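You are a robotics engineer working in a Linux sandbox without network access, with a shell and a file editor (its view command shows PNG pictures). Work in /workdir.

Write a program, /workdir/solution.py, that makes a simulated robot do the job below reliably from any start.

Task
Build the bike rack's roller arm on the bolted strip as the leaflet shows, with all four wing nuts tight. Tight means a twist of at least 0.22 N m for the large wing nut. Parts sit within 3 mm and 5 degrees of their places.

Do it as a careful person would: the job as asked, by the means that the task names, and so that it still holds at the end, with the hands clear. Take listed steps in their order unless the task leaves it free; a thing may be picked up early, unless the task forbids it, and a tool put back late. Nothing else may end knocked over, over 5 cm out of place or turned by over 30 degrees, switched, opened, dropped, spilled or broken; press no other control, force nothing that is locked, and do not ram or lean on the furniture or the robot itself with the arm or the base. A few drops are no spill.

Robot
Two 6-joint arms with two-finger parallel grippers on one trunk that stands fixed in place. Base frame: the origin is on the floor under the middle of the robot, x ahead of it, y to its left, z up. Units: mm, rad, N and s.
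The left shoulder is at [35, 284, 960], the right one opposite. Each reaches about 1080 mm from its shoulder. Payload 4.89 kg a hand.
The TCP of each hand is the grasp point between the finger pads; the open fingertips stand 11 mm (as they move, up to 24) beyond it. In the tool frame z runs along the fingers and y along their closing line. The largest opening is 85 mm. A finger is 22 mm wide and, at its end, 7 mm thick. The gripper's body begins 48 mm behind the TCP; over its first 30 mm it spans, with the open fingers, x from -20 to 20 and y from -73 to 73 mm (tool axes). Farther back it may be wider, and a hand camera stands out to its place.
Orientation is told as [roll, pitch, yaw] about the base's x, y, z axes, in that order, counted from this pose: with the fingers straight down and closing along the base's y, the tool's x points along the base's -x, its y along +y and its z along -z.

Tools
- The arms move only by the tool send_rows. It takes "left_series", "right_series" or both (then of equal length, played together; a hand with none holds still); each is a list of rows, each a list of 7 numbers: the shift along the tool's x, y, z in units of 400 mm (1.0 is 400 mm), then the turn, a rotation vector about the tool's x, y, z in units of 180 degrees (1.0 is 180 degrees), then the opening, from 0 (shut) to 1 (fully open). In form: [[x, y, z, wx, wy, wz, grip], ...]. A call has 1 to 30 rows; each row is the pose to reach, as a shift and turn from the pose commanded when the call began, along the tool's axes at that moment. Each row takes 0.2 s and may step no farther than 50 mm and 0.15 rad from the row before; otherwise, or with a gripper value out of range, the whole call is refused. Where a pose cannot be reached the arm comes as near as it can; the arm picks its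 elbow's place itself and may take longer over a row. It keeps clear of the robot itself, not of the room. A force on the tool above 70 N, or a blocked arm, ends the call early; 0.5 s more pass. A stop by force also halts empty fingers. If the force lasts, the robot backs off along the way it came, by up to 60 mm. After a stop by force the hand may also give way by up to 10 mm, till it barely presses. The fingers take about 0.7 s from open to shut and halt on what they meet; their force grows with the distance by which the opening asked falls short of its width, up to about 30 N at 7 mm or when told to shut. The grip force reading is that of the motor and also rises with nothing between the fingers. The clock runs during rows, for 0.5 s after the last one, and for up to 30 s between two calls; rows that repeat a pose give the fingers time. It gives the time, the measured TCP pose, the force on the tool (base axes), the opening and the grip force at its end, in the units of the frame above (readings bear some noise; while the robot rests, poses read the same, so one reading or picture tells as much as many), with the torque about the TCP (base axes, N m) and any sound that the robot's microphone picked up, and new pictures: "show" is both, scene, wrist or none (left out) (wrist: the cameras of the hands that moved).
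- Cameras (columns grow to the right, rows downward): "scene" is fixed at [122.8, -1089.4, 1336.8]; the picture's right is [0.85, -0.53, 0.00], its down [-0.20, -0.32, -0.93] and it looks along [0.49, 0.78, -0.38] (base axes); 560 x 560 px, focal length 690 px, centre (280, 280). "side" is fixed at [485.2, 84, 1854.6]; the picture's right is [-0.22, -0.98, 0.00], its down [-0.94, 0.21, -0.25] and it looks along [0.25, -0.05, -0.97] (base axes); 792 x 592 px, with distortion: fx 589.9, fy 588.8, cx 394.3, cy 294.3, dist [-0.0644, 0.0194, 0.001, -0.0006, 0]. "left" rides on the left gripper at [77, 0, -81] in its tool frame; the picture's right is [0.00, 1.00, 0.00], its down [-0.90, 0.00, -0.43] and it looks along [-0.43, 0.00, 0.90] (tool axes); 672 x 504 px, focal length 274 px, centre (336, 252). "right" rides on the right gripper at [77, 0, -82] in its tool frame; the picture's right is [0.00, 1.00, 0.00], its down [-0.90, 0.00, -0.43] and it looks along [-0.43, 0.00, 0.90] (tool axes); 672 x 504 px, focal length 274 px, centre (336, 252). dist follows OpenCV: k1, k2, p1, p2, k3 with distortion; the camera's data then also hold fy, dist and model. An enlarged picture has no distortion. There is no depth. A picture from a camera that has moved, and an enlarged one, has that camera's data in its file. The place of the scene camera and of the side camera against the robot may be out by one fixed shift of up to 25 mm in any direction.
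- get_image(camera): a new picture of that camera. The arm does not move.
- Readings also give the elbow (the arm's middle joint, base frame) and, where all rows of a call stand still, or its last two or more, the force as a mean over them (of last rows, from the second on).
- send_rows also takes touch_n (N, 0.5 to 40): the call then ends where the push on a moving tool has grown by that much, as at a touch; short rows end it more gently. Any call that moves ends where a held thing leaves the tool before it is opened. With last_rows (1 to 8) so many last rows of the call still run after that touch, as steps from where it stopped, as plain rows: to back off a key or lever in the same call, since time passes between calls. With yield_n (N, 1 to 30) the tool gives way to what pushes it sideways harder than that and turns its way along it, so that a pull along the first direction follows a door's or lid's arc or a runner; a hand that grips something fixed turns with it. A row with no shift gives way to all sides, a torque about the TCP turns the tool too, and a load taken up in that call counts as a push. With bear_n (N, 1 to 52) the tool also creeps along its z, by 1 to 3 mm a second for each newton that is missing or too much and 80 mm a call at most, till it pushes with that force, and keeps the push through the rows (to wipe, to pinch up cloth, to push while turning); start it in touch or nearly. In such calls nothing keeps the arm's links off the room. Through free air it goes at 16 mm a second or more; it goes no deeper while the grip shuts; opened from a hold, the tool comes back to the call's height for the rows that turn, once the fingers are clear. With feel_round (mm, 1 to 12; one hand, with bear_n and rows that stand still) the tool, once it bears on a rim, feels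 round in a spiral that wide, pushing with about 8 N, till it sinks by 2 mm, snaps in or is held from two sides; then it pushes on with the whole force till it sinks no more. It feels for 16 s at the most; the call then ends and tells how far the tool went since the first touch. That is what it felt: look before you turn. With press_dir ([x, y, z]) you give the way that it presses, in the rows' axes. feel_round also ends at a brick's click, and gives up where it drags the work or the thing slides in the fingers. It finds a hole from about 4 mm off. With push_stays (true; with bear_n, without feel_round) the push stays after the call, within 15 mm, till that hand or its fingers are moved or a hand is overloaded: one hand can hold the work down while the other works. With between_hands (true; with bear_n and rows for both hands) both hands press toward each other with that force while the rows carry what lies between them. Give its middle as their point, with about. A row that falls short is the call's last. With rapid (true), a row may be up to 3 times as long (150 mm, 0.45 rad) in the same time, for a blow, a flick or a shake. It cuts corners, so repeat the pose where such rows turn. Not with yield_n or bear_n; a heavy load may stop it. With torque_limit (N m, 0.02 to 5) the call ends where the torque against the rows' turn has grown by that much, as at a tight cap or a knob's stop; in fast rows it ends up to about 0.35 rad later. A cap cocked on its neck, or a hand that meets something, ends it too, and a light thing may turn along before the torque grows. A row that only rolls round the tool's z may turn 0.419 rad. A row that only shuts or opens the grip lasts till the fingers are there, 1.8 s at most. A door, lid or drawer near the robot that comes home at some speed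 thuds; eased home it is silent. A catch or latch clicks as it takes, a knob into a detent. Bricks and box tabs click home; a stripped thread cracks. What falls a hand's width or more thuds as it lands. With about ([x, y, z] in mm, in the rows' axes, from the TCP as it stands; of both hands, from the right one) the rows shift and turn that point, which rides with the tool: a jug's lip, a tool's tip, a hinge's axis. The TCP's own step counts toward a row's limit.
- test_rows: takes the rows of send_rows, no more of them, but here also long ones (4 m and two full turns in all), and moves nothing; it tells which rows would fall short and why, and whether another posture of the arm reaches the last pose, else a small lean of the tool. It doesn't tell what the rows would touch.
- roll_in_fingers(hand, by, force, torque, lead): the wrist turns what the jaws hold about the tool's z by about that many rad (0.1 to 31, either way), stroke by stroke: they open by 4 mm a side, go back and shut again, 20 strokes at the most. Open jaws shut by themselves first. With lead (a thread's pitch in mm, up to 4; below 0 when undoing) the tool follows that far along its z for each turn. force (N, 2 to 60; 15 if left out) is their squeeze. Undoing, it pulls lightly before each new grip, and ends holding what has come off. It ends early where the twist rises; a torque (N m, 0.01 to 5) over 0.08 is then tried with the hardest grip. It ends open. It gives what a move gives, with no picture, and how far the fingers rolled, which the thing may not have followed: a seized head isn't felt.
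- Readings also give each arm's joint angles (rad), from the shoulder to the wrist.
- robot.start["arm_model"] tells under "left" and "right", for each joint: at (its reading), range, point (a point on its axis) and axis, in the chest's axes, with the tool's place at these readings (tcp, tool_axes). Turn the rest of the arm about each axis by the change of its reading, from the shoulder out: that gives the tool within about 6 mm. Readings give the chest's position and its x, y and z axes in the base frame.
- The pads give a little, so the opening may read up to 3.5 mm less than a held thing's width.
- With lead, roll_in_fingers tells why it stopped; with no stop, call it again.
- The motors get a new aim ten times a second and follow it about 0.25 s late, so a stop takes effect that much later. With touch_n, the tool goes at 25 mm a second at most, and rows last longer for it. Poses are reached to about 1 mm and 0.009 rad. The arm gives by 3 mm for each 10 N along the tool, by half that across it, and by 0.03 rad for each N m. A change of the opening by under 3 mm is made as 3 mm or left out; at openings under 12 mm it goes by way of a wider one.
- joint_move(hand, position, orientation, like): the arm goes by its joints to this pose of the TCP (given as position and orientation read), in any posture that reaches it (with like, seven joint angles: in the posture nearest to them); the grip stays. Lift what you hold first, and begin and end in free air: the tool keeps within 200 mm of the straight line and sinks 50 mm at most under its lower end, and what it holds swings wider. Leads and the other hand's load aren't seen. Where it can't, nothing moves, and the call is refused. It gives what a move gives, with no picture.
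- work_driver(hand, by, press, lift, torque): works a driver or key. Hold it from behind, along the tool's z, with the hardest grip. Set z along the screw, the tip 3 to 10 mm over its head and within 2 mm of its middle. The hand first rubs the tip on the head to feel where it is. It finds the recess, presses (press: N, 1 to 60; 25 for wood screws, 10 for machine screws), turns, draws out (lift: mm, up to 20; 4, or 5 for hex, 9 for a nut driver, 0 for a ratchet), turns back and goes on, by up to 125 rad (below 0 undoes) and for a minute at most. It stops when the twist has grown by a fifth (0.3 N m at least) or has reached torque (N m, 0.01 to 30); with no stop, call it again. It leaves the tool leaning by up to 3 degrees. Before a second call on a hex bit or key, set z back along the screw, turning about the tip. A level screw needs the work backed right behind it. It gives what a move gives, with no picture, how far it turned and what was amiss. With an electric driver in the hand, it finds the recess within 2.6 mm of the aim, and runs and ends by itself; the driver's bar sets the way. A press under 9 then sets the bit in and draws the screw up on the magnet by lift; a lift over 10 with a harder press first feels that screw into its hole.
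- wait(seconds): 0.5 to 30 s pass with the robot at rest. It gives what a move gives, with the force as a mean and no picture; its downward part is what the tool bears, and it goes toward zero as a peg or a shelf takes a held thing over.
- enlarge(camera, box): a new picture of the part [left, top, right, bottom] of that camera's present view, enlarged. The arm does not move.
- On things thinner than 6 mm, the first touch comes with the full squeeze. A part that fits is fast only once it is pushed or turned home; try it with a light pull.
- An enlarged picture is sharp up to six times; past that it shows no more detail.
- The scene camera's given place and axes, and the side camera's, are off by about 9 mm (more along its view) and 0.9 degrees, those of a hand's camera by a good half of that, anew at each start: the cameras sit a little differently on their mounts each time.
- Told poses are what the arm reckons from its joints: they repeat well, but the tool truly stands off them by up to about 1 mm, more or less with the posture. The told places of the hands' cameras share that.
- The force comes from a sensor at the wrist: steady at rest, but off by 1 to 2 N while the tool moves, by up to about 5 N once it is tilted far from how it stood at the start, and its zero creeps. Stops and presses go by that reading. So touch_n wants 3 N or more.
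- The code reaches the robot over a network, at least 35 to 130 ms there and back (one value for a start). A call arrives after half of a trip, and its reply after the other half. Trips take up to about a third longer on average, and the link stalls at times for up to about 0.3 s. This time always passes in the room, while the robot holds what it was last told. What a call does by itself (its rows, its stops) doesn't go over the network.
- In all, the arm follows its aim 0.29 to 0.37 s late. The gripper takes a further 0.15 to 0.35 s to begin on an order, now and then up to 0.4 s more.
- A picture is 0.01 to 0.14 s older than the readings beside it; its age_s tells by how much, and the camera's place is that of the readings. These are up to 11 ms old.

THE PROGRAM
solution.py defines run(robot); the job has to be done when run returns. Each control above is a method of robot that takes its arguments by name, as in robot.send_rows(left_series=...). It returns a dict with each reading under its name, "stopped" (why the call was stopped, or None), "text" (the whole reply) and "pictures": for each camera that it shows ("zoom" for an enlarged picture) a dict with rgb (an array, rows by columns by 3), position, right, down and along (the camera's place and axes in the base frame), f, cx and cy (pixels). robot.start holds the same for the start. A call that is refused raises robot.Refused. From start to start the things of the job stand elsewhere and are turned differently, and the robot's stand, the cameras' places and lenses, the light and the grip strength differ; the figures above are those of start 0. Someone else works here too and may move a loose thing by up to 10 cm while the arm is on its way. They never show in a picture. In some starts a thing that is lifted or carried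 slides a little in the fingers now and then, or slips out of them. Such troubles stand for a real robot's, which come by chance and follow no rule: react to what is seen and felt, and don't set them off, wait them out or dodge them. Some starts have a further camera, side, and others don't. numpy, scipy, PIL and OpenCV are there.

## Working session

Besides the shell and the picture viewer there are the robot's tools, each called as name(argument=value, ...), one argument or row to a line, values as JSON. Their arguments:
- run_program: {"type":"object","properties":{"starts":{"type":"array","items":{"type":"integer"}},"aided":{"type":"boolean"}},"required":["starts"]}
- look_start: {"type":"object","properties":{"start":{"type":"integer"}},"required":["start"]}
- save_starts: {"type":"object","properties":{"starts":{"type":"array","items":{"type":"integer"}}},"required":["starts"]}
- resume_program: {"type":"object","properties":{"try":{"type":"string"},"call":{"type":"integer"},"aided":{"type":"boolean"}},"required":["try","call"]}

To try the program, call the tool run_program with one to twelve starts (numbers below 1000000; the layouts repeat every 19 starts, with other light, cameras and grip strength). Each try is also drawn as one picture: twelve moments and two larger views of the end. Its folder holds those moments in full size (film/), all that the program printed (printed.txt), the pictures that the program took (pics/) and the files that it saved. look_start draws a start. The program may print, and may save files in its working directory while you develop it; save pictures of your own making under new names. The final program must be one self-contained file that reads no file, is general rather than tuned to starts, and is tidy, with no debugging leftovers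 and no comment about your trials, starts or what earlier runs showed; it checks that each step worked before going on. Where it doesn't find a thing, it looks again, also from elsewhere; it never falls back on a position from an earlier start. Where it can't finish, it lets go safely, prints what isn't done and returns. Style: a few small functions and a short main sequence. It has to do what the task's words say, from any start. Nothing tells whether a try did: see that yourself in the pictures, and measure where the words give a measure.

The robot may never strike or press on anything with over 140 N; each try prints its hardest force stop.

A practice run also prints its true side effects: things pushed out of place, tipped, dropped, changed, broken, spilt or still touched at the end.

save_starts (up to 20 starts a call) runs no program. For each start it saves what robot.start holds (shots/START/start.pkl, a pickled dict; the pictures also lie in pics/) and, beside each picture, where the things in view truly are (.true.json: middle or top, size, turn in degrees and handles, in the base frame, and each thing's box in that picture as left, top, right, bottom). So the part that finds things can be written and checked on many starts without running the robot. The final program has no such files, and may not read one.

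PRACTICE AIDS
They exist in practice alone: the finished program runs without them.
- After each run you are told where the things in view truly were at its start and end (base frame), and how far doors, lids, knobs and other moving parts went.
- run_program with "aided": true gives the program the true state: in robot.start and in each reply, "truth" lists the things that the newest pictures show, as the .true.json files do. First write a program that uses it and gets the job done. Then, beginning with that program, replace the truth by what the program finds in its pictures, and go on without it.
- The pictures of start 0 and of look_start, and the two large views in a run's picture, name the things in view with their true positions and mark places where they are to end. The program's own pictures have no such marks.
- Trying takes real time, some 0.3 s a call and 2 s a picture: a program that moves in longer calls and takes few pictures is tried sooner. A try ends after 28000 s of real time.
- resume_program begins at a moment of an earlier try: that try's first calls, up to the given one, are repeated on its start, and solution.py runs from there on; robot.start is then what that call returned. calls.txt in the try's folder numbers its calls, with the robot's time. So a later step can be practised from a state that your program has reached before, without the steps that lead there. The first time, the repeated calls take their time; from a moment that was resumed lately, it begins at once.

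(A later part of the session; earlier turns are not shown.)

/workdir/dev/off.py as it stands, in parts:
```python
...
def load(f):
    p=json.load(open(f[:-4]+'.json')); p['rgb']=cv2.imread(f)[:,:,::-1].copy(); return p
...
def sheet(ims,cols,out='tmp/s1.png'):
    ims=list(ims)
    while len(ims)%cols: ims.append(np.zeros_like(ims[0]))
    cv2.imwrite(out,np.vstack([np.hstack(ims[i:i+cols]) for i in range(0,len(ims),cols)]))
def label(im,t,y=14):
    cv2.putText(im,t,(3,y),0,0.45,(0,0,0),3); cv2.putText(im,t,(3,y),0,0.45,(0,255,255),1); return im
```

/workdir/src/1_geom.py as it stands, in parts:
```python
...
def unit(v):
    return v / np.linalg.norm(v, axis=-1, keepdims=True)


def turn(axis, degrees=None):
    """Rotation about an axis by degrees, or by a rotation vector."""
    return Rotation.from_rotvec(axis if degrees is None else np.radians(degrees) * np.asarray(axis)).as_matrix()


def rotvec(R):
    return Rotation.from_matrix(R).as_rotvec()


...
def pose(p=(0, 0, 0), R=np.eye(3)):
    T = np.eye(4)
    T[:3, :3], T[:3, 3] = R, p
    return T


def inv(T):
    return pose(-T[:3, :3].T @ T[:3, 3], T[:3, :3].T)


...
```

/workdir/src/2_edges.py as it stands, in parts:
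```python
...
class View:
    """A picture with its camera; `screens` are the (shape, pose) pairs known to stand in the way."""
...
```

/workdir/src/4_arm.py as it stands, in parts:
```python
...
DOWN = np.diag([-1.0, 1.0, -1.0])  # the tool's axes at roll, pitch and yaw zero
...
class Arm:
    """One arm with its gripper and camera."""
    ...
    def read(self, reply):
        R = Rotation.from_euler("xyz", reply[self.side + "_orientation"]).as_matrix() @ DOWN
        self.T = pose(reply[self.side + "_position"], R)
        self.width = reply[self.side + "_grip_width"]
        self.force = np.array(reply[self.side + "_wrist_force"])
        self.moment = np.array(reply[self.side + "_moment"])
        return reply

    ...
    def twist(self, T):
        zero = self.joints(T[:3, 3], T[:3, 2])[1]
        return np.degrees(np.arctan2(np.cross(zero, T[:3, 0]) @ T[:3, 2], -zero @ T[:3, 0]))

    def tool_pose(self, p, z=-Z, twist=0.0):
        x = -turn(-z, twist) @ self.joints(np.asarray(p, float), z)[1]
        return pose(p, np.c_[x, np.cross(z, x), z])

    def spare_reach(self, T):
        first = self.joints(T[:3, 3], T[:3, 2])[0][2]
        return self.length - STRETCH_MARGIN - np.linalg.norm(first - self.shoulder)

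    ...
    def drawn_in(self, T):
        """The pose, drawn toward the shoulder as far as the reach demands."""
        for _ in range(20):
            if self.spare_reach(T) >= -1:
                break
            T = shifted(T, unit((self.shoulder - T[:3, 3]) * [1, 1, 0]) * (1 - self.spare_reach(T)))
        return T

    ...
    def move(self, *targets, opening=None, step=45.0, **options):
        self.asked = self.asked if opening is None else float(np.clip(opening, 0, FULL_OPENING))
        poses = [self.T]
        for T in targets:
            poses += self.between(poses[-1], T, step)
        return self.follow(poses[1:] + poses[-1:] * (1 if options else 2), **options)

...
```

```bash
cd /workdir; cat dev/off.py dev/hack.py dev/mk.sh; echo ------; cat dev/e5.py; echo -----; cat dev/geo1.py; echo ----; cat dev/cal5.py; cat tmp/sheet.py
```

```text
# offline helpers
import glob, json, sys, os
for _f in sorted(glob.glob('/workdir/src/[0-9]*.py')): exec(compile(open(_f).read(),_f,'exec'))
np.set_printoptions(precision=2,suppress=True,linewidth=170)
def load(f):
    p=json.load(open(f[:-4]+'.json')); p['rgb']=cv2.imread(f)[:,:,::-1].copy(); return p
def draw(view,items,k=1,crop=None):
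    im=cv2.resize(view.rgb[:,:,::-1].astype(np.uint8),None,fx=k,fy=k,interpolation=cv2.INTER_CUBIC); U=[]
    for s,T in items:
        _,uv,_=view.visible_edges(s,T); U.append(uv)
        for u in (uv+0.5)*k-0.5: cv2.circle(im,tuple((u*16).astype(int)),14,(255,0,255),-1,cv2.LINE_AA,4)
    if crop:
        U=np.vstack(U)*k
        if len(U)==0: U=np.array([[336*k,252*k]])
        c=(U.min(0)+U.max(0))/2; r=max((U.max(0)-U.min(0)).max()*0.65,30)
        im=cv2.resize(cv2.getRectSubPix(im,(int(2*r),int(2*r)),tuple(map(float,c))),(crop,crop),interpolation=cv2.INTER_AREA)
    return im
def sheet(ims,cols,out='tmp/s1.png'):
    ims=list(ims)
    while len(ims)%cols: ims.append(np.zeros_like(ims[0]))
    cv2.imwrite(out,np.vstack([np.hstack(ims[i:i+cols]) for i in range(0,len(ims),cols)]))
def label(im,t,y=14):
    cv2.putText(im,t,(3,y),0,0.45,(0,0,0),3); cv2.putText(im,t,(3,y),0,0.45,(0,255,255),1); return im

def say(A,t,r=None): print(t,A.T[:3,3].round(1),'tw',round(A.twist(A.T)),'w',A.width,'F',A.force,'M',A.moment,(r or '')[:150])
def arm5(robot,side):
    import pickle
    np.set_printoptions(precision=2,suppress=True,linewidth=200)
    class F: start=pickle.load(open('/workdir/shots/5/start.pkl','rb'))
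    A=Arm(F,side); A.robot=robot; A.read(robot.start); A.mount=CAL5[side]; return A
#!/bin/bash
# mk.sh [extra files...] : build solution.py from src + extras
cd /workdir; cat src/[0-9]*.py "$@" > solution.py; python3 -c "import ast;ast.parse(open('solution.py').read())"
------
def run(robot):
    A=arm5(robot,'right'); A.asked=54; z0=751.1
    U=pose([540,-80,z0],turn(Z,215)); v=A.look(U[:3,3]+10*Z,70)
    U,s=max((fit(SHAPE['nut'],T,[v],[2,2,.2,.1,.1,8]) for T in search(SHAPE['nut'],[U@pose(R=turn(Z,a)) for a in range(0,180,8)],v,6)),key=lambda t:t[1]); print(U[:3,3],heading(U[:3,0]),s)
    G2=pose([0,0,3.5+fingertip(16.5)],turn(Z,90)@DOWN)
    P=min((U@pose(R=turn(Z,a))@G2 for a in (0,180)),key=lambda T:abs(A.twist(T)))
    A.move(shifted(P,[0,0,25]),opening=30); A.move(P); A.settle(P,.4); say(A,'down'); v=A.look(U[:3,3]+10*Z,60)
    U,s=fit(SHAPE['nut'],U,[v],[2,2,.2,.1,.1,8]); print(U[:3,3],heading(U[:3,0]),s); H=inv(A.T)@U; print('pre',H[:3,3])
    A.grip(0); say(A,'shut')
    B=pose([668.62,-110.3,869.9]); Q=A.tool_pose(B[:3,3]+G2[:3,3],twist=160)
    A.move(shifted(P,[0,0,150]),shifted(Q,[0,0,25])); v=A.look(B[:3,3]+15*Z,80); B,s=fit(SHAPE['tip'],B,[v],[2,2,.3,0,0,0]); print('bolt',B[:3,3],s)
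    N,s=fit(SHAPE['nut'],A.T@H,[v],[1,2,.3,.5,.5,8]); H=inv(A.T)@N; print('in hand',H[:3,3],s)
    Q=shifted(A.T,B[:3,3]-N[:3,3]); print(Q[:3,3])
    A.move(shifted(Q,[0,0,2])); A.settle(shifted(Q,[0,0,2]),.4); say(A,'above')
    r=A.move(shifted(Q,[0,0,-5]),touch_n=5,step=1.5); say(A,'touch',r)
    for k in range(3):
        r=A.send([[0,0,0,0,0,i*0.37/np.pi] for i in range(1,6)],bear_n=5); say(A,'turn',r['stopped'])
    A.look(B[:3,3]+5*Z,60)
    r=A.send([[0,0,-i*1/400,0,0,0] for i in range(1,5)],touch_n=8); say(A,'pull',r['stopped'])
    r=A.send([[0,0,0,0,0,0]]*3,bear_n=2); say(A,'back',r['stopped'])
    for k in range(4):
        A.grip(50); A.send([[0,0,0,0,0,-i/8] for i in range(1,9)]); A.grip(0); say(A,'regrip')
        r=A.send([[0,0,i/8*.625/400,0,0,i/8] for i in range(1,9)],torque_limit=0.25); say(A,'turn',r['stopped']); print(r['clock'])
    A.grip(50); v=A.look(B[:3,3]+5*Z,60)
    for dz in (-2,-4,-6):
        N,s=max((fit(SHAPE['nut'],T,[v],[.3,.3,3,.5,.5,8]) for T in search(SHAPE['nut'],[B@pose([0,0,dz],turn(Z,a)) for a in range(0,180,8)],v,1)),key=lambda t:t[1]); print((N-B)[:3,3],s)
-----
exec(open('dev/off.py').read())
fs=sorted(glob.glob('runs/004_start5/pics/*.png'))[4:]
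def models(g):
    L,W,a,b,hr,H,br,bh=g
    cover=Shape(3).prism(rectangle(W,L),0,H)
    for y in (-a,-b,b,a): cover.hole(hr,0,H,(0,y))
    return cover
def bolt(r,h): return Shape(1.5).prism(ring(r,24),h-22,h,bevel=0.8)
for off in (0,21):
    x=np.load(f'tmp/cal5_{off}.npy'); M=pose(x[:3],turn(x[3:]))
    V=[View(load(f),M) for f in fs[off:off+18]][1::2]
    g=np.array([166.5,19,141,45,5,15,4,0]); cover=models(g)
    T,s=fit(cover,pose([770,-65,764]),V,[5,5,5,2,2,2]); print(T[:3,3],np.degrees(rotvec(T[:3,:3])),s)
    # joint mount + pose
    for reach in (1.5,1,0.7):
        F=[v.find_edges(cover,T,reach) for v in V]
        def res(x):
            out=[]
            for v,f in zip(V,F):
                v.T=v.told@M@pose(x[:3],turn(x[3:6])); out.append(misfit(v,nudged(T,x[6:]),f)*np.sqrt(f[3]))
            return np.concatenate(out)
        r=least_squares(res,np.zeros(12),loss='cauchy',f_scale=0.2,x_scale=[1,1,1,.003,.003,.003]*2); e=res(r.x)
        M=M@pose(r.x[:3],turn(r.x[3:6])); T=nudged(T,r.x[6:])
    print('mount',M[:3,3],np.degrees(rotvec(M[:3,:3])),'cover',T[:3,3],np.degrees(rotvec(T[:3,:3])),np.median(abs(e)))
    np.save(f'tmp/M5_{off}.npy',M)
    for v in V:
        Tv,s=fit(cover,T,[v],[5,5,0,0,0,2],(1,0.7,.5)); print('   view',(Tv-T)[:2,3],np.degrees(rotvec(Tv[:3,:3]@T[:3,:3].T))[2].round(3),round(s,2),end=';')
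    print()
    for y in (-141,-45,45,141):
        best=max((fit(Shape().hole(r,0,0),T@pose([0,y,15]),V,[2,2,2,0,0,0],(1,.7,.5))+(r,) for r in (4.5,4.75,5,5.25)),key=lambda t:t[1]); print(' hole',apply(inv(T),best[0][:3,3]),best[1:])
    B=[]
    for y in (-141,-45,45,141):
        best=max((fit(bolt(r,0),pose([670,-65+y,h]),V,[3,3,3,0,0,0])+(r,) for h in range(865,895,4) for r in (3.8,4)),key=lambda t:t[1]); print(' bolt',best[0][:3,3],best[1:]); B.append((bolt(4,0),best[0]))
    S=Shape(3).prism(rectangle(19,166.5),0,15); Ts,s=fit(S,pose([670,-65,752]),V,[5,5,5,2,2,2]); print('strip',Ts[:3,3],np.degrees(rotvec(Ts[:3,:3])),s)
sheet([draw(v,[(cover,T),(S,Ts)]+B) for v in V[:2]],2)
----
CAL5=dict(left=np.array([[0.999976, -0.006218, 0.003056, 2.447355], [0.006239, 0.999957, -0.006804, -2.070887], [-0.003013, 0.006823, 0.999972, 0.697241], [0.0, 0.0, 0.0, 1.0]]),right=np.array([[0.999922, 0.011578, 0.004718, -3.039525], [-0.011578, 0.999933, -1.7e-05, 1.145372], [-0.004718, -3.8e-05, 0.999989, 2.098143], [0.0, 0.0, 0.0, 1.0]]))
import sys,glob,cv2,numpy as np,os
# usage: sheet.py out cols width files...
out,cols,w=sys.argv[1],int(sys.argv[2]),int(sys.argv[3])
ims=[]
for f in sys.argv[4:]:
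    im=cv2.imread(f); h=w*3//4
    s=min(w/im.shape[1],h/im.shape[0]); im=cv2.resize(im,None,fx=s,fy=s,interpolation=cv2.INTER_AREA)
    c=np.zeros((h,w,3),np.uint8); c[:im.shape[0],:im.shape[1]]=im[:h,:w]
    cv2.putText(c,os.path.basename(f)[:-4],(4,16),0,0.5,(255,0,255),1); ims.append(c)
while len(ims)%cols: ims.append(np.zeros_like(ims[0]))
cv2.imwrite(out,np.vstack([np.hstack(ims[i:i+cols]) for i in range(0,len(ims),cols)]))
```

View /workdir/start0/pics/000_side.png

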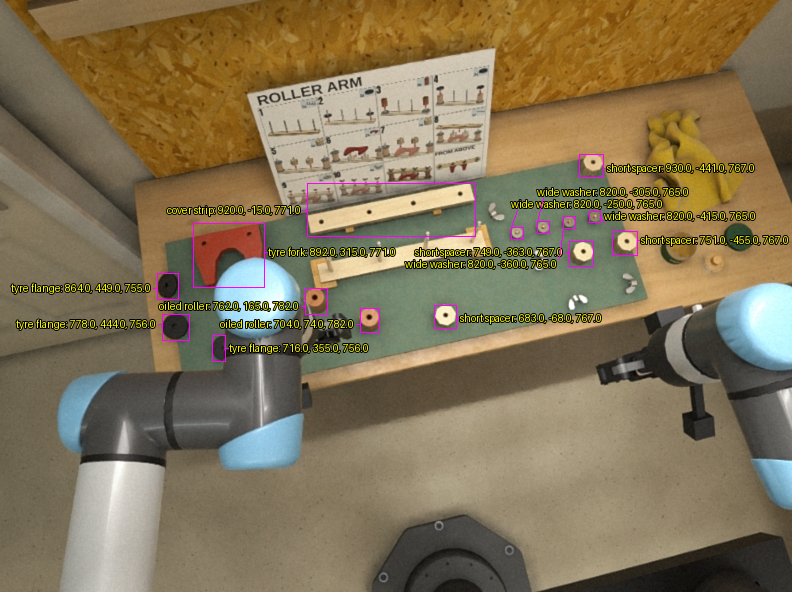

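View /workdir/start0/pics/000_left.png

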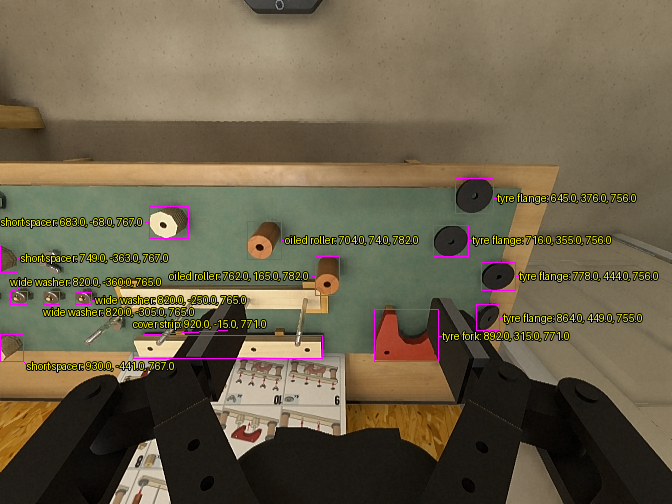

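View /workdir/start0/pics/000_scene.png

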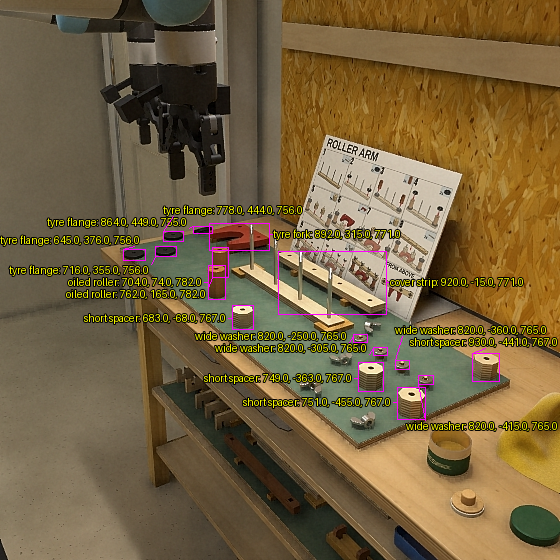

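```bash
cd /workdir; python3 - <<'E'
exec(open('dev/off.py').read())
import pickle
for n in range(19):
    s=pickle.load(open(f'shots/{n}/start.pkl','rb'))
    class F: start=s
    o=[]
    for side in ('left','right'):
        A=Arm(F,side); o.append(f"{A.T[:3,3]} tw {A.twist(A.T):.0f} eye {A.eye[:3,3]} f {A.lens[0]:.0f}")
    print(n,*o)
print(A.eye, A.shoulder,A.offset,A.length,A.wrist,A.hand)
print(json.load(open(glob.glob('shots/0/*left*.true.json')[0] if glob.glob('shots/0/*left*.true.json') else glob.glob('pics/*left*.true.json')[0]))[:2] if 0 else '')
print(os.listdir('shots/0'))
E
ls runs/009_start5 runs/009_start5/pics; cat runs/009_start5/pics/*zoom.json | head -c 700
```

```text
0 [ 631.7  179.2 1057.5] tw 10 eye [ 78.54  -0.66 -81.36] f 274 [ 496.7 -258.3 1103.7] tw -3 eye [ 77.96   0.46 -81.34] f 274
1 [ 552.3   91.8 1012.5] tw 21 eye [ 75.96   1.2  -81.25] f 274 [ 627.6 -391.6 1031.5] tw 11 eye [ 76.1    0.55 -81.3 ] f 274
2 [ 545.9  128.6 1091. ] tw 17 eye [ 75.4   -0.65 -81.2 ] f 274 [ 661.8 -384.4  999.2] tw 9 eye [ 76.1  -1.  -81.4] f 274
3 [ 618.8  191.5 1043.5] tw 9 eye [ 75.84  -0.3  -81.35] f 274 [ 517.8 -342.7 1025.9] tw 7 eye [ 76.16  -0.36 -81.65] f 274
4 [ 525.6  193.5 1078.6] tw 11 eye [ 78.16   0.8  -81.24] f 274 [ 519.2 -209.7 1045.3] tw -9 eye [ 77.36   0.64 -81.75] f 274
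5 [578.1 211.  999.6] tw 8 eye [ 78.1  -1.  -81. ] f 274 [ 532.7 -310.3 1075.3] tw 3 eye [ 78.3   0.3 -81.4] f 274
6 [ 632.8  226.6 1027.1] tw 6 eye [ 77.7  -0.5 -81.4] f 274 [ 518.8 -212.4 1065. ] tw -9 eye [ 77.6  -0.1 -81.3] f 274
7 [ 533.4  172.7 1083.3] tw 13 eye [ 78.06  -0.26 -81.24] f 274 [ 591.4 -305.2 1073.6] tw 2 eye [ 77.24   0.15 -81.85] f 274
8 [ 541.1  251.3 1010.3] tw 4 eye [ 76.5   0.7 -81.2] f 274 [ 538.  -158.  1009.9] tw -14 eye [ 76.1   0.4 -81.5] f 274
9 [ 547.2  117.8 1073.6] tw 18 eye [ 75.6   -0.05 -81.  ] f 274 [ 649.2 -386.7 1022.3] tw 10 eye [ 76.   -0.6 -81.4] f 274
10 [ 583.9  252.6 1053. ] tw 4 eye [ 77.6  -1.1 -81.3] f 274 [ 617.6 -288.6 1030.9] tw 0 eye [ 77.64  -0.4  -81.66] f 274
11 [ 552.1   96.8 1091.3] tw 20 eye [ 76.8    1.25 -81.  ] f 274 [ 614.5 -348.7 1075.7] tw 7 eye [ 76.98   0.6  -81.42] f 274
12 [ 539.9  149.7 1019.9] tw 15 eye [ 77.2  -0.8 -81.3] f 274 [ 685.7 -381.7 1029.1] tw 9 eye [ 77.54  -0.4  -81.35] f 274
13 [ 527.8  187.1 1044.6] tw 12 eye [ 77.76  -0.44 -81.04] f 274 [ 624.1 -327.2 1069.3] tw 4 eye [ 77.6   0.1 -81.5] f 274
14 [ 545.8  128.6 1101.4] tw 17 eye [ 77.4   0.9 -81.2] f 274 [ 481.6 -366.2 1008. ] tw 11 eye [ 76.    0.6 -79.8] f 274
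15 [ 635.1  226.  1035.9] tw 6 eye [ 78.3   0.7 -80.9] f 274 [ 563.8 -293.  1085. ] tw 1 eye [ 77.64   0.9  -81.86] f 274
16 [ 522.3  204.1 1094.1] tw 10 eye [ 77.4   0.9 -81.1] f 274 [ 675.3 -360.8 1018.3] tw 7 eye [ 76.5   1.1 -81.6] f 274
17 [ 550.9  103.3 1014.5] tw 20 eye [ 78.   -0.1 -81.4] f 274 [ 566.  -400.6 1084.7] tw 13 eye [ 77.6   0.2 -81.7] f 274
18 [ 537.8  157.8 1091.2] tw 15 eye [ 75.3   -0.45 -81.3 ] f 274 [ 598.6 -333.5 1023.9] tw 5 eye [ 76.3   -1.05 -81.6 ] f 274
[[ -0.    -0.9   -0.43  76.3 ]
 [  1.    -0.     0.    -1.05]
 [ -0.    -0.43   0.9  -81.6 ]
 [  0.     0.     0.     1.  ]] [  59.9 -420.1  959.9] 133.99624000000003 817.0628242366485 100.01799999999997 241.99535099657453

['start.pkl', 'pics']
runs/009_start5:
calls.txt
film
film.png
pics
printed.txt
solution.py

runs/009_start5/pics:
046_zoom.json
046_zoom.png
047_zoom.json
047_zoom.png
054_zoom.json
054_zoom.png
062_zoom.json
062_zoom.png
073_zoom.json
073_zoom.png
098_zoom.json
098_zoom.png
{"position": [476.2, -125.4, 905.4], "right": [-0.5728, 0.8196, 0.0058], "down": [0.7403, 0.5143, 0.4331], "along": [0.352, 0.2524, -0.9013], "f": 1164.1, "cx": 319.0, "cy": 196.7, "age_s": 0.034}{"position": [476.2, -125.5, 905.4], "right": [-0.5728, 0.8196, 0.0057], "down": [0.7402, 0.5143, 0.4332], "along": [0.3521, 0.2524, -0.9012], "f": 1159.2, "cx": 319.1, "cy": 199.1, "age_s": 0.041}{"position": [474.7, -36.1, 860.5], "right": [0.6025, 0.7981, 0.0064], "down": [0.7196, -0.5468, 0.4279], "along": [0.345, -0.2533, -0.9038], "f": 992.4, "cx": 316.1, "cy": 29.0, "age_s": 0.032}{"position": [744.8, -116.5, 1003.1], "right": [-0.0787, -0.9969, 0.0036], "down": [-0.898, 0.0725, 0.434], "alon
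```

```bash
cd /workdir; cat > dev/s1.py <<'E'


def run(robot):
    import pickle, time
    np.set_printoptions(precision=2,suppress=True,linewidth=200)
    log=[]
    arms={s:Arm(robot,s) for s in ('left','right')}
    def shot(A,tag,box=None):
        r=robot.get_image(camera=A.side) if box is None else robot.enlarge(camera=A.side,box=box)
        p=dict(r['pictures'][A.side if box is None else 'zoom']); 
        log.append((tag,A.side,A.T.copy(),p)); return r
    def park(A):
        sg=1 if A.side=='left' else -1
        A.move(A.tool_pose([450,sg*480,1080]))
    cov=[t for t in robot.start['truth'] if 'cover' in t['name']][0]
    print(cov)
    c=np.array(cov.get('middle',cov.get('top')),float); c[2]=779; strip=c-[100,0,27]
    L,R=arms['left'],arms['right']
    park(R)
    L.move(L.tool_pose([700,0,1110],turn(Y,-8)@-Z)); shot(L,'over')
    for A,sg in ((L,1),(R,-1)):
        t=c+[-20,sg*30,0]
        for lean,side,tw in ((25,0,0),(35,-25,85),(35,25,160),(35,25,-85)):
            out=unit((t-A.shoulder)*[1,1,0]); z=turn(Z,side)@(out*np.sin(np.radians(lean))-Z*np.cos(np.radians(lean)))
            T=A.tool_pose(t-z*215,z,tw*sg); 
            r=A.move(A.drawn_in(T)); rr=shot(A,'cal'); print(A.side,'cal',A.spare_reach(T),r,(inv(A.T)@View(log[-1][3]).told)[:3,3],rr.get('clock'))
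        T=A.tool_pose(strip+[-20,sg*235,350]); T=pose(T[:3,3],DOWN)
        A.move(A.drawn_in(T)); shot(A,'half')
        for top in (0,150):
            for left in (136,336):
                shot(A,'tile',[left,top,left+200,top+150])
        park(A)
    r=robot.wait(seconds=0.5); print('clock',r['clock'])
    pickle.dump(log,open('log.pkl','wb'))
E
python3 - <<'E'
import glob,json
f=glob.glob('/workdir/shots/0/pics/*true.json'); print(f); print(open(f[0]).read()[:900])
E
dev/mk.sh dev/s1.py
```

```text
['/workdir/shots/0/pics/000_side.true.json', '/workdir/shots/0/pics/000_scene.true.json', '/workdir/shots/0/pics/000_right.true.json', '/workdir/shots/0/pics/000_left.true.json']
{"time_s": 0.0, "things": [{"name": "tyre flange", "centre": [864.0, 449.0, 755.0], "size": [50.0, 50.0, 8.0], "yaw": -12.0, "tilt": 27, "foot_top_z": [737.0, 772.0], "box": [157, 273, 178, 299]}, {"name": "tyre flange", "centre": [645.0, 376.0, 756.0], "size": [50.0, 50.0, 8.0], "yaw": 98.0, "tilt": 0, "foot_top_z": [752.0, 760.0]}, {"name": "oiled roller", "centre": [704.0, 74.0, 782.0], "size": [35.0, 33.0, 60.0], "yaw": -45.0, "tilt": 0, "foot_top_z": [752.0, 812.0], "box": [360, 308, 379, 332]}, {"name": "tyre flange", "centre": [778.0, 444.0, 756.0], "size": [50.0, 50.0, 8.0], "yaw": 74.0, "tilt": 0, "foot_top_z": [752.0, 760.0], "box": [162, 314, 189, 340]}, {"name": "tyre flange", "centre": [716.0, 355.0, 756.0], "size": [50.0, 50.0, 8.0], "yaw": 101.0, "tilt": 0, "foot_top_z": [752.0, 760.0], "box": [212, 335, 225, 361]}, {"name": "oiled roller", "centre": [762.0, 165.0, 782.0],
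```

```bash
cd /workdir; sed -i "s/cov.get('middle',cov.get('top'))/cov['centre']/" dev/s1.py; dev/mk.sh dev/s1.py
```

```text
(no output)
```

run_program(
  starts=[0,10,14,17],
  aided=true,
)

```text
start 0: the program ran to its end; ended at 84 s after 39 calls; force stops 0; side effects: none; picture: runs/010_start0/film.png
truly, at the start (base frame, mm): tyre flange middle [864.0, 449.0, 755.0], turned -12.0 degrees; tyre flange middle [645.0, 376.0, 756.0], turned 98.0 degrees; oiled roller middle [704.0, 74.0, 782.0], turned -45.0 degrees; tyre flange middle [778.0, 444.0, 756.0], turned 74.0 degrees; tyre flange middle [716.0, 355.0, 756.0], turned 101.0 degrees; oiled roller middle [762.0, 165.0, 782.0], turned -85.0 degrees; short spacer middle [683.0, -68.0, 767.0], turned -25.0 degrees; short spacer middle [749.0, -363.0, 767.0], turned 145.0 degrees; short spacer middle [930.0, -441.0, 767.0], turned 2.0 degrees; short spacer middle [751.0, -455.0, 767.0], turned -22.0 degrees; tyre fork middle [892.0, 315.0, 771.0], turned -90.0 degrees; cover strip middle [920.0, -15.0, 771.0], turned -90.0 degrees; wide washer middle [820.0, -250.0, 765.0], turned -90.0 degrees; wide washer middle [820.0, -305.0, 765.0], turned -90.0 degrees; wide washer middle [820.0, -360.0, 765.0], turned -90.0 degrees; wide washer middle [820.0, -415.0, 765.0], turned -90.0 degrees
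truly, at the end (base frame, mm): tyre flange middle [864.0, 449.0, 755.0], turned -12.0 degrees; tyre flange middle [645.0, 376.0, 756.0], turned 98.0 degrees; oiled roller middle [704.0, 74.0, 782.0], turned -45.0 degrees; tyre flange middle [778.0, 444.0, 756.0], turned 74.0 degrees; tyre flange middle [716.0, 355.0, 756.0], turned 101.0 degrees; oiled roller middle [762.0, 165.0, 782.0], turned -85.0 degrees; short spacer middle [683.0, -68.0, 767.0], turned -25.0 degrees; short spacer middle [749.0, -363.0, 767.0], turned 145.0 degrees; short spacer middle [930.0, -441.0, 767.0], turned 2.0 degrees; short spacer middle [751.0, -455.0, 767.0], turned -22.0 degrees; tyre fork middle [892.0, 315.0, 771.0], turned -90.0 degrees; cover strip middle [920.0, -15.0, 771.0], turned -90.0 degrees; wide washer middle [820.0, -250.0, 765.0], turned -90.0 degrees; wide washer middle [820.0, -305.0, 765.0], turned -90.0 degrees; wide washer middle [820.0, -360.0, 765.0], turned -90.0 degrees; wide washer middle [820.0, -415.0, 765.0], turned -90.0 degrees
{'name': 'cover strip', 'centre': [920.0, -15.0, 771.0], 'size': [333.0, 38.0, 15.0], 'yaw': -90.0, 'tilt': 0, 'foot_top_z': [764.0, 779.0]}
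left cal 146.7079584429033 None [ 78.05  -0.85 -81.39] None
left cal 191.72635083208593 None [ 77.57   1.26 -81.43] None
left cal 188.58793998159058 None [ 75.9    1.15 -81.92] None
left cal 188.58793998159058 None [ 76.35  -1.12 -82.14] None
right cal 158.86868939494013 None [ 77.55   0.63 -81.86] None
right cal 200.84380004261527 None [ 77.36  -0.59 -82.08] None
right cal 203.98054983319594 None [ 76.63  -0.58 -81.64] None
right cal 203.98054983319594 None [ 76.67   0.9  -81.92] None
clock 84.0

start 10: the program ran to its end; ended at 83 s after 38 calls; force stops 0; side effects: none; picture: runs/010_start10/film.png
truly, at the start (base frame, mm): tyre flange middle [751.0, 414.0, 756.0], turned -117.0 degrees; tyre flange middle [920.0, 433.0, 756.0], turned 150.0 degrees; oiled roller middle [795.0, 64.0, 782.0], turned 36.0 degrees; tyre flange middle [706.0, 310.0, 756.0], turned 18.0 degrees; tyre flange middle [838.0, 292.0, 756.0], turned 25.0 degrees; oiled roller middle [737.0, 185.0, 782.0], turned -96.0 degrees; short spacer middle [918.0, -246.0, 767.0], turned -108.0 degrees; short spacer middle [918.0, -366.0, 767.0], turned -17.0 degrees; short spacer middle [992.0, -293.0, 767.0], turned -78.0 degrees; short spacer middle [955.0, -431.0, 767.0], turned -90.0 degrees; tyre fork middle [942.0, 315.0, 771.0], turned -90.0 degrees; cover strip middle [970.0, -15.0, 771.0], turned -90.0 degrees; wide washer middle [870.0, -250.0, 765.0], turned -90.0 degrees; wide washer middle [870.0, -305.0, 765.0], turned -90.0 degrees; wide washer middle [870.0, -360.0, 765.0], turned -90.0 degrees; wide washer middle [870.0, -415.0, 765.0], turned -90.0 degrees
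truly, at the end (base frame, mm): tyre flange middle [751.0, 414.0, 756.0], turned -117.0 degrees; tyre flange middle [920.0, 433.0, 756.0], turned 150.0 degrees; oiled roller middle [795.0, 64.0, 782.0], turned 36.0 degrees; tyre flange middle [706.0, 310.0, 756.0], turned 18.0 degrees; tyre flange middle [838.0, 292.0, 756.0], turned 25.0 degrees; oiled roller middle [737.0, 185.0, 782.0], turned -96.0 degrees; short spacer middle [918.0, -246.0, 767.0], turned -108.0 degrees; short spacer middle [918.0, -366.0, 767.0], turned -17.0 degrees; short spacer middle [992.0, -293.0, 767.0], turned -78.0 degrees; short spacer middle [955.0, -431.0, 767.0], turned -90.0 degrees; tyre fork middle [942.0, 315.0, 771.0], turned -90.0 degrees; cover strip middle [970.0, -15.0, 771.0], turned -90.0 degrees; wide washer middle [870.0, -250.0, 765.0], turned -90.0 degrees; wide washer middle [870.0, -305.0, 765.0], turned -90.0 degrees; wide washer middle [870.0, -360.0, 765.0], turned -90.0 degrees; wide washer middle [870.0, -415.0, 765.0], turned -90.0 degrees
{'name': 'cover strip', 'centre': [970.0, -15.0, 771.0], 'size': [333.0, 38.0, 15.0], 'yaw': -90.0, 'tilt': 0, 'foot_top_z': [764.0, 779.0]}
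left cal 102.35712437446728 None [ 77.22  -1.24 -81.3 ] None
left cal 147.0791909715739 None [ 77.71   0.71 -81.01] None
left cal 143.98399447911197 None [ 77.17   1.16 -81.71] None
left cal 143.98399447911197 None [ 75.67  -0.38 -81.49] None
right cal 114.17557147689422 None [ 77.84  -0.2  -81.92] None
right cal 155.8728729265183 None [ 76.6   -0.75 -82.02] None
right cal 158.98051286298892 None [ 76.09  -0.07 -82.27] None
right cal 158.98051286298892 None [ 77.2    0.82 -81.87] None
clock 82.8

start 14: the program ran to its end; ended at 81 s after 39 calls; force stops 0; side effects: none; picture: runs/010_start14/film.png
truly, at the start (base frame, mm): tyre flange middle [630.0, 303.0, 752.0], turned -70.0 degrees; tyre flange middle [724.0, 260.0, 756.0], turned -173.0 degrees; oiled roller middle [760.0, -86.0, 782.0], turned 53.0 degrees; tyre flange middle [654.0, -50.0, 756.0], turned 175.0 degrees; tyre flange middle [810.0, 131.0, 756.0], turned 89.0 degrees; oiled roller middle [717.0, 62.0, 782.0], turned -5.0 degrees; short spacer middle [968.0, -448.0, 763.0], turned -11.0 degrees; short spacer middle [800.0, -617.0, 767.0], turned -80.0 degrees; short spacer middle [905.0, -457.0, 767.0], turned -90.0 degrees; short spacer middle [869.0, -572.0, 767.0], turned -11.0 degrees; tyre fork middle [892.0, 165.0, 771.0], turned -90.0 degrees; cover strip middle [920.0, -165.0, 771.0], turned -90.0 degrees; wide washer middle [820.0, -400.0, 765.0], turned -90.0 degrees; wide washer middle [820.0, -455.0, 765.0], turned -90.0 degrees; wide washer middle [820.0, -510.0, 765.0], turned -90.0 degrees; wide washer middle [820.0, -565.0, 765.0], turned -90.0 degrees
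truly, at the end (base frame, mm): tyre flange middle [630.0, 303.0, 752.0], turned -70.0 degrees; tyre flange middle [724.0, 260.0, 756.0], turned -173.0 degrees; oiled roller middle [760.0, -86.0, 782.0], turned 53.0 degrees; tyre flange middle [654.0, -50.0, 756.0], turned 175.0 degrees; tyre flange middle [810.0, 131.0, 756.0], turned 89.0 degrees; oiled roller middle [717.0, 62.0, 782.0], turned -5.0 degrees; short spacer middle [968.0, -448.0, 763.0], turned -11.0 degrees; short spacer middle [800.0, -617.0, 767.0], turned -80.0 degrees; short spacer middle [905.0, -457.0, 767.0], turned -90.0 degrees; short spacer middle [869.0, -572.0, 767.0], turned -11.0 degrees; tyre fork middle [892.0, 165.0, 771.0], turned -90.0 degrees; cover strip middle [920.0, -165.0, 771.0], turned -90.0 degrees; wide washer middle [820.0, -400.0, 765.0], turned -90.0 degrees; wide washer middle [820.0, -455.0, 765.0], turned -90.0 degrees; wide washer middle [820.0, -510.0, 765.0], turned -90.0 degrees; wide washer middle [820.0, -565.0, 765.0], turned -90.0 degrees
{'name': 'cover strip', 'centre': [920.0, -165.0, 771.0], 'size': [333.0, 38.0, 15.0], 'yaw': -90.0, 'tilt': 0, 'foot_top_z': [764.0, 779.0]}
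left cal 74.17923238240314 None [ 77.54   0.74 -81.46] None
left cal 118.72777973959853 None [ 76.29   0.59 -82.16] None
left cal 115.67177972735453 None [ 76.2   -0.64 -81.54] None
left cal 115.67177972735453 None [ 77.47  -0.57 -81.45] None
right cal 208.03234661086492 None [ 75.78   0.82 -79.85] None
right cal 250.35428741514363 None [ 76.82   0.   -80.21] None
right cal 253.47381921470287 None [ 76.21  -0.43 -79.65] None
right cal 253.47381921470287 None [ 75.57   0.1  -79.47] None
clock 80.6

start 17: the program ran to its end; ended at 83 s after 39 calls; force stops 0; side effects: none; picture: runs/010_start17/film.png
truly, at the start (base frame, mm): tyre flange middle [869.0, 271.0, 756.0], turned -74.0 degrees; tyre flange middle [692.0, 223.0, 756.0], turned 44.0 degrees; oiled roller middle [692.0, 52.0, 782.0], turned -27.0 degrees; tyre flange middle [668.0, 145.0, 756.0], turned -169.0 degrees; tyre flange middle [653.0, -121.0, 756.0], turned -159.0 degrees; oiled roller middle [752.0, 17.0, 782.0], turned 99.0 degrees; short spacer middle [745.0, -380.0, 767.0], turned -4.0 degrees; short spacer middle [934.0, -523.0, 767.0], turned -26.0 degrees; short spacer middle [767.0, -538.0, 767.0], turned 103.0 degrees; short spacer middle [871.0, -490.0, 767.0], turned 63.0 degrees; tyre fork middle [892.0, 165.0, 771.0], turned -90.0 degrees; cover strip middle [920.0, -165.0, 771.0], turned -90.0 degrees; wide washer middle [820.0, -400.0, 765.0], turned -90.0 degrees; wide washer middle [820.0, -455.0, 765.0], turned -90.0 degrees; wide washer middle [820.0, -510.0, 765.0], turned -90.0 degrees; wide washer middle [820.0, -565.0, 765.0], turned -90.0 degrees
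truly, at the end (base frame, mm): tyre flange middle [869.0, 271.0, 756.0], turned -74.0 degrees; tyre flange middle [692.0, 223.0, 756.0], turned 44.0 degrees; oiled roller middle [692.0, 52.0, 782.0], turned -27.0 degrees; tyre flange middle [668.0, 145.0, 756.0], turned -169.0 degrees; tyre flange middle [653.0, -121.0, 756.0], turned -159.0 degrees; oiled roller middle [752.0, 17.0, 782.0], turned 99.0 degrees; short spacer middle [745.0, -380.0, 767.0], turned -4.0 degrees; short spacer middle [934.0, -523.0, 767.0], turned -26.0 degrees; short spacer middle [767.0, -538.0, 767.0], turned 103.0 degrees; short spacer middle [871.0, -490.0, 767.0], turned 63.0 degrees; tyre fork middle [892.0, 165.0, 771.0], turned -90.0 degrees; cover strip middle [920.0, -165.0, 771.0], turned -90.0 degrees; wide washer middle [820.0, -400.0, 765.0], turned -90.0 degrees; wide washer middle [820.0, -455.0, 765.0], turned -90.0 degrees; wide washer middle [820.0, -510.0, 765.0], turned -90.0 degrees; wide washer middle [820.0, -565.0, 765.0], turned -90.0 degrees
{'name': 'cover strip', 'centre': [920.0, -165.0, 771.0], 'size': [333.0, 38.0, 15.0], 'yaw': -90.0, 'tilt': 0, 'foot_top_z': [764.0, 779.0]}
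left cal 74.16336322968527 None [ 77.69  -0.57 -81.47] None
left cal 118.70821768708765 None [ 77.36   0.83 -81.68] None
left cal 115.64857223581703 None [ 76.06   0.87 -81.84] None
left cal 115.64857223581703 None [ 76.2   -1.11 -81.93] None
right cal 207.83096134938694 None [ 77.65   0.37 -81.83] None
right cal 250.15112569221822 None [ 77.14  -0.57 -82.02] None
right cal 253.27350243879187 None [ 76.31  -0.68 -81.92] None
right cal 253.27350243879187 None [ 76.84   0.5  -81.65] None
clock 82.6
```

```bash
cd /workdir; ls -la --time-style=full-iso runs/01*/ | head -60
```

```text
runs/010_start0/:
total 20224
drwxr-xr-x  4 agent agent     4096 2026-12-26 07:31:54.563572473 +0000 .
drwxr-xr-x 14 agent agent     4096 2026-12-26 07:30:32.019569456 +0000 ..
-rw-r--r--  1 agent agent      745 1970-01-01 00:00:00.000000000 +0000 calls.txt
drwxr-xr-x  2 agent agent     4096 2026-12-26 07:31:54.555572473 +0000 film
-rw-r--r--  1 agent agent  1345781 1970-01-01 00:00:00.000000000 +0000 film.png
-rw-r--r--  1 agent agent 19315468 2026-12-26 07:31:45.935572158 +0000 log.pkl
drwxr-xr-x  2 agent agent     4096 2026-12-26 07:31:42.753476298 +0000 pics
-rw-r--r--  1 agent agent      643 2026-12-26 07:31:45.918955280 +0000 printed.txt
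-rw-r--r--  1 agent agent    19816 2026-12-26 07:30:31.746175051 +0000 solution.py

runs/010_start10/:
total 20164
drwxr-xr-x  4 agent agent     4096 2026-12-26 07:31:50.103572310 +0000 .
drwxr-xr-x 14 agent agent     4096 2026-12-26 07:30:32.019569456 +0000 ..
-rw-r--r--  1 agent agent      725 1970-01-01 00:00:00.000000000 +0000 calls.txt
drwxr-xr-x  2 agent agent     4096 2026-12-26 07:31:50.087572310 +0000 film
-rw-r--r--  1 agent agent  1283192 1970-01-01 00:00:00.000000000 +0000 film.png
-rw-r--r--  1 agent agent 19315468 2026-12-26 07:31:42.319572026 +0000 log.pkl
drwxr-xr-x  2 agent agent     4096 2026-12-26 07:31:37.924294236 +0000 pics
-rw-r--r--  1 agent agent      642 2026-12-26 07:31:42.311344355 +0000 printed.txt
-rw-r--r--  1 agent agent    19816 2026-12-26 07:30:32.029288274 +0000 solution.py

runs/010_start14/:
total 20212
drwxr-xr-x  4 agent agent     4096 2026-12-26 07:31:48.051572235 +0000 .
drwxr-xr-x 14 agent agent     4096 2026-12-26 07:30:32.019569456 +0000 ..
-rw-r--r--  1 agent agent      745 1970-01-01 00:00:00.000000000 +0000 calls.txt
drwxr-xr-x  2 agent agent     4096 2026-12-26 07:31:48.019572234 +0000 film
-rw-r--r--  1 agent agent  1332007 1970-01-01 00:00:00.000000000 +0000 film.png
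-rw-r--r--  1 agent agent 19315468 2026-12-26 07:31:40.191571948 +0000 log.pkl
drwxr-xr-x  2 agent agent     4096 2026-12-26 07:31:37.587041726 +0000 pics
-rw-r--r--  1 agent agent      644 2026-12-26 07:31:40.167571947 +0000 printed.txt
-rw-r--r--  1 agent agent    19816 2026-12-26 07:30:31.006539025 +0000 solution.py

runs/010_start17/:
total 20204
drwxr-xr-x  4 agent agent     4096 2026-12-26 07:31:48.203572241 +0000 .
drwxr-xr-x 14 agent agent     4096 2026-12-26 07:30:32.019569456 +0000 ..
-rw-r--r--  1 agent agent      745 1970-01-01 00:00:00.000000000 +0000 calls.txt
drwxr-xr-x  2 agent agent     4096 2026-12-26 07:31:48.191572240 +0000 film
-rw-r--r--  1 agent agent  1325501 1970-01-01 00:00:00.000000000 +0000 film.png
-rw-r--r--  1 agent agent 19315468 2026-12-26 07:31:40.583571962 +0000 log.pkl
drwxr-xr-x  2 agent agent     4096 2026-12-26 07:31:37.844554361 +0000 pics
-rw-r--r--  1 agent agent      644 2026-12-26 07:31:40.577234048 +0000 printed.txt
-rw-r--r--  1 agent agent    19816 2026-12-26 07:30:31.448714038 +0000 solution.py
```

```bash
cd /workdir
python3 - <<'E'
exec(open('dev/off.py').read())
import pickle
for n in (0,10,14,17):
    log=pickle.load(open(f'runs/010_start{n}/log.pkl','rb'))
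    for side in ('left','right'):
        E=[(T,View(p).told) for tag,s,T,p in log if s==side and tag!='tile']
        A=np.vstack([np.c_[T[:3,:3],np.eye(3)] for T,C in E]); b=np.concatenate([C[:3,3]-T[:3,3] for T,C in E])
        x=np.linalg.lstsq(A,b,rcond=None)[0]; print(n,side,x,'res',np.abs(A@x-b).max().round(2), 'rot',np.array([np.degrees(rotvec((inv(T)@C)[:3,:3]@(inv(E[0][0])@E[0][1])[:3,:3].T)) for T,C in E]).std(0))
log=pickle.load(open('runs/010_start14/log.pkl','rb'))
ims=[label(np.ascontiguousarray(p['rgb'][:,:,2::-1]),tag+s) for tag,s,T,p in log if tag!='tile']
sheet([cv2.resize(i,(448,336),interpolation=cv2.INTER_AREA) for i in ims],4)
print([(p['rgb'].shape,p['f'],p['cx'],p['cy']) for tag,s,T,p in log if tag=='tile'][:4])
E
```

```text
0 left [ 76.81  -0.02 -81.22  -1.47  -0.34  -0.16] res 0.24 rot [0.05 0.06 0.02]
0 right [ 76.97   0.07 -81.48  -0.84   0.21   0.08] res 0.16 rot [0.05 0.08 0.03]
10 left [ 76.89  -0.01 -81.57  -0.6   -1.06  -0.35] res 0.21 rot [0.07 0.04 0.04]
10 right [ 76.84   0.01 -81.67  -0.77  -0.47  -0.12] res 0.21 rot [0.03 0.05 0.03]
14 left [ 76.9   -0.02 -80.85  -0.57   1.03   0.45] res 0.29 rot [0.03 0.03 0.04]
14 right [ 76.06   0.02 -80.18   0.11   0.74  -0.27] res 0.27 rot [0.03 0.03 0.05]
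17 left [ 76.72  -0.04 -81.43  -1.14  -0.04  -0.18] res 0.22 rot [0.06 0.08 0.04]
17 right [ 76.91  -0.09 -81.43  -0.78   0.21   0.05] res 0.27 rot [0.11 0.09 0.02]
[((504, 672, 3), 919.6, 672.0, 846.7), ((504, 672, 3), 919.6, 0.0, 846.7), ((504, 672, 3), 919.6, 672.0, 342.7), ((504, 672, 3), 919.6, 0.0, 342.7)]
```

View /workdir/tmp/s1.png

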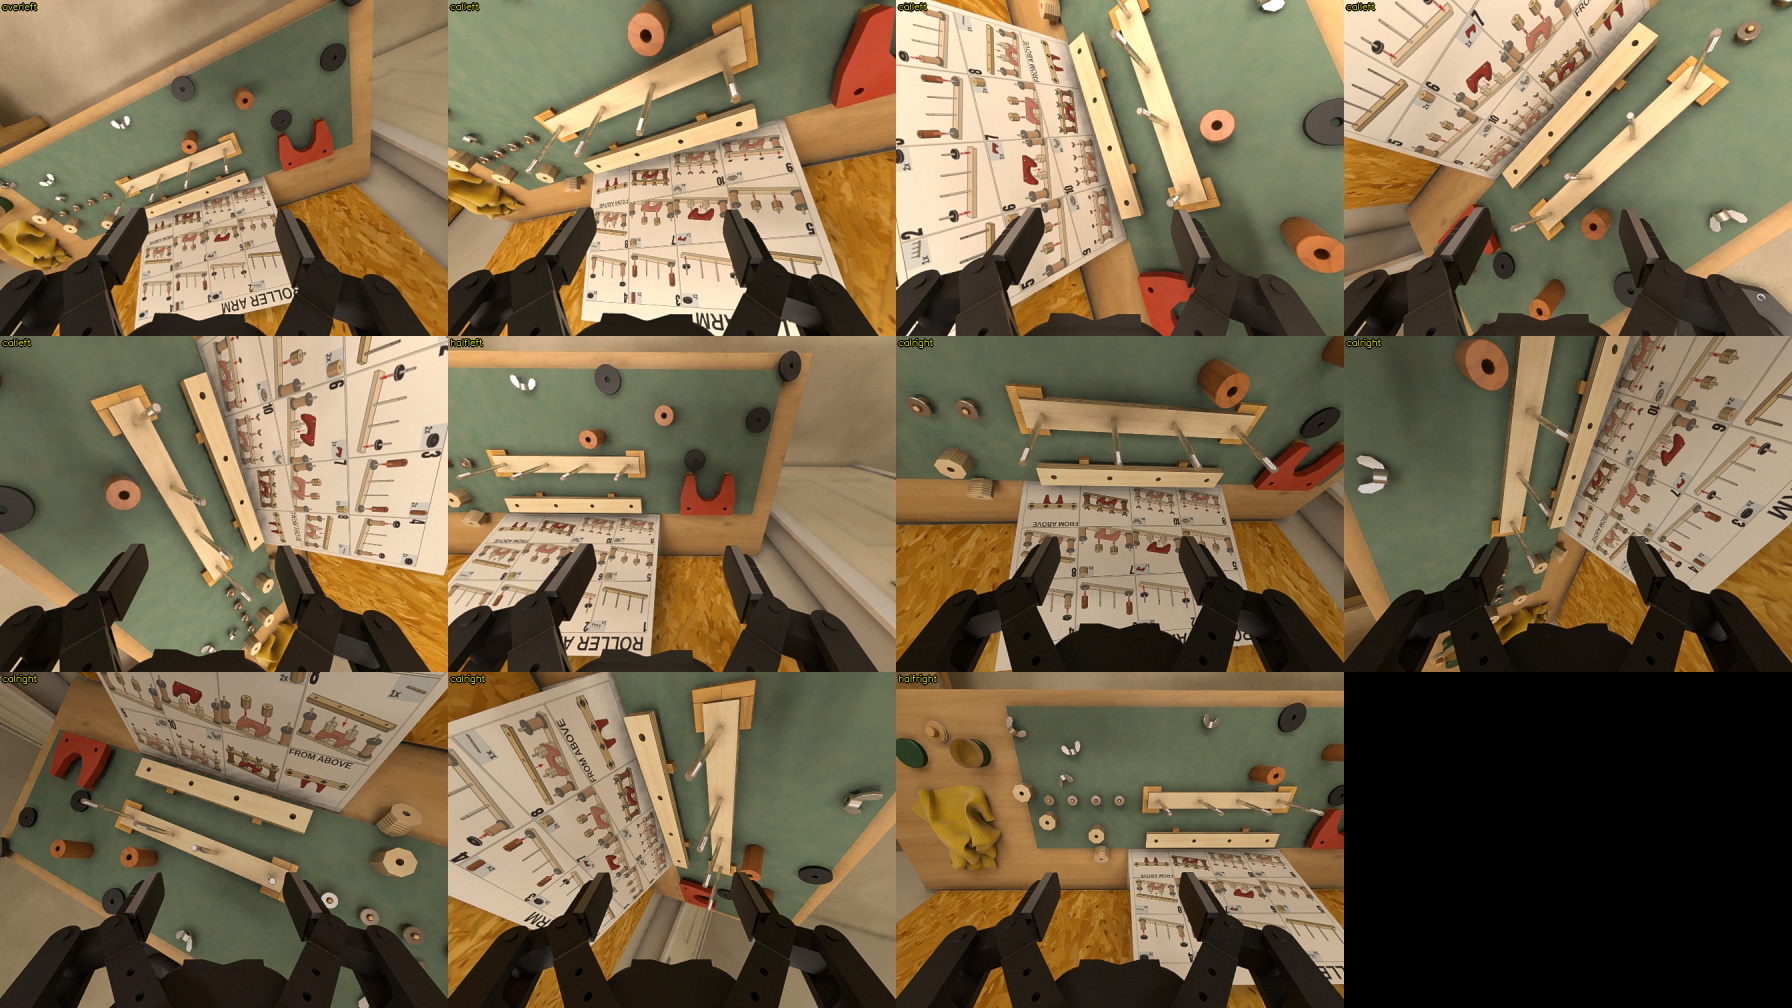

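```bash
cd /workdir; python3 - <<'E'
s=open('dev/s1.py').read()
s=s.replace("    print(cov)\n","").replace("; print(A.side,'cal',A.spare_reach(T),r,(inv(A.T)@View(log[-1][3]).told)[:3,3],rr.get('clock'))","")
s=s.replace("L.move(L.tool_pose([700,0,1110],turn(Y,-8)@-Z))","L.move(pose([700,0,1110],turn(Y,-8)@DOWN))")
s=s.replace("    r=robot.wait(seconds=0.5); print('clock',r['clock'])\n","")
open('dev/s1.py','w').write(s)
E
dev/mk.sh dev/s1.py
```

```text
(no output)
```

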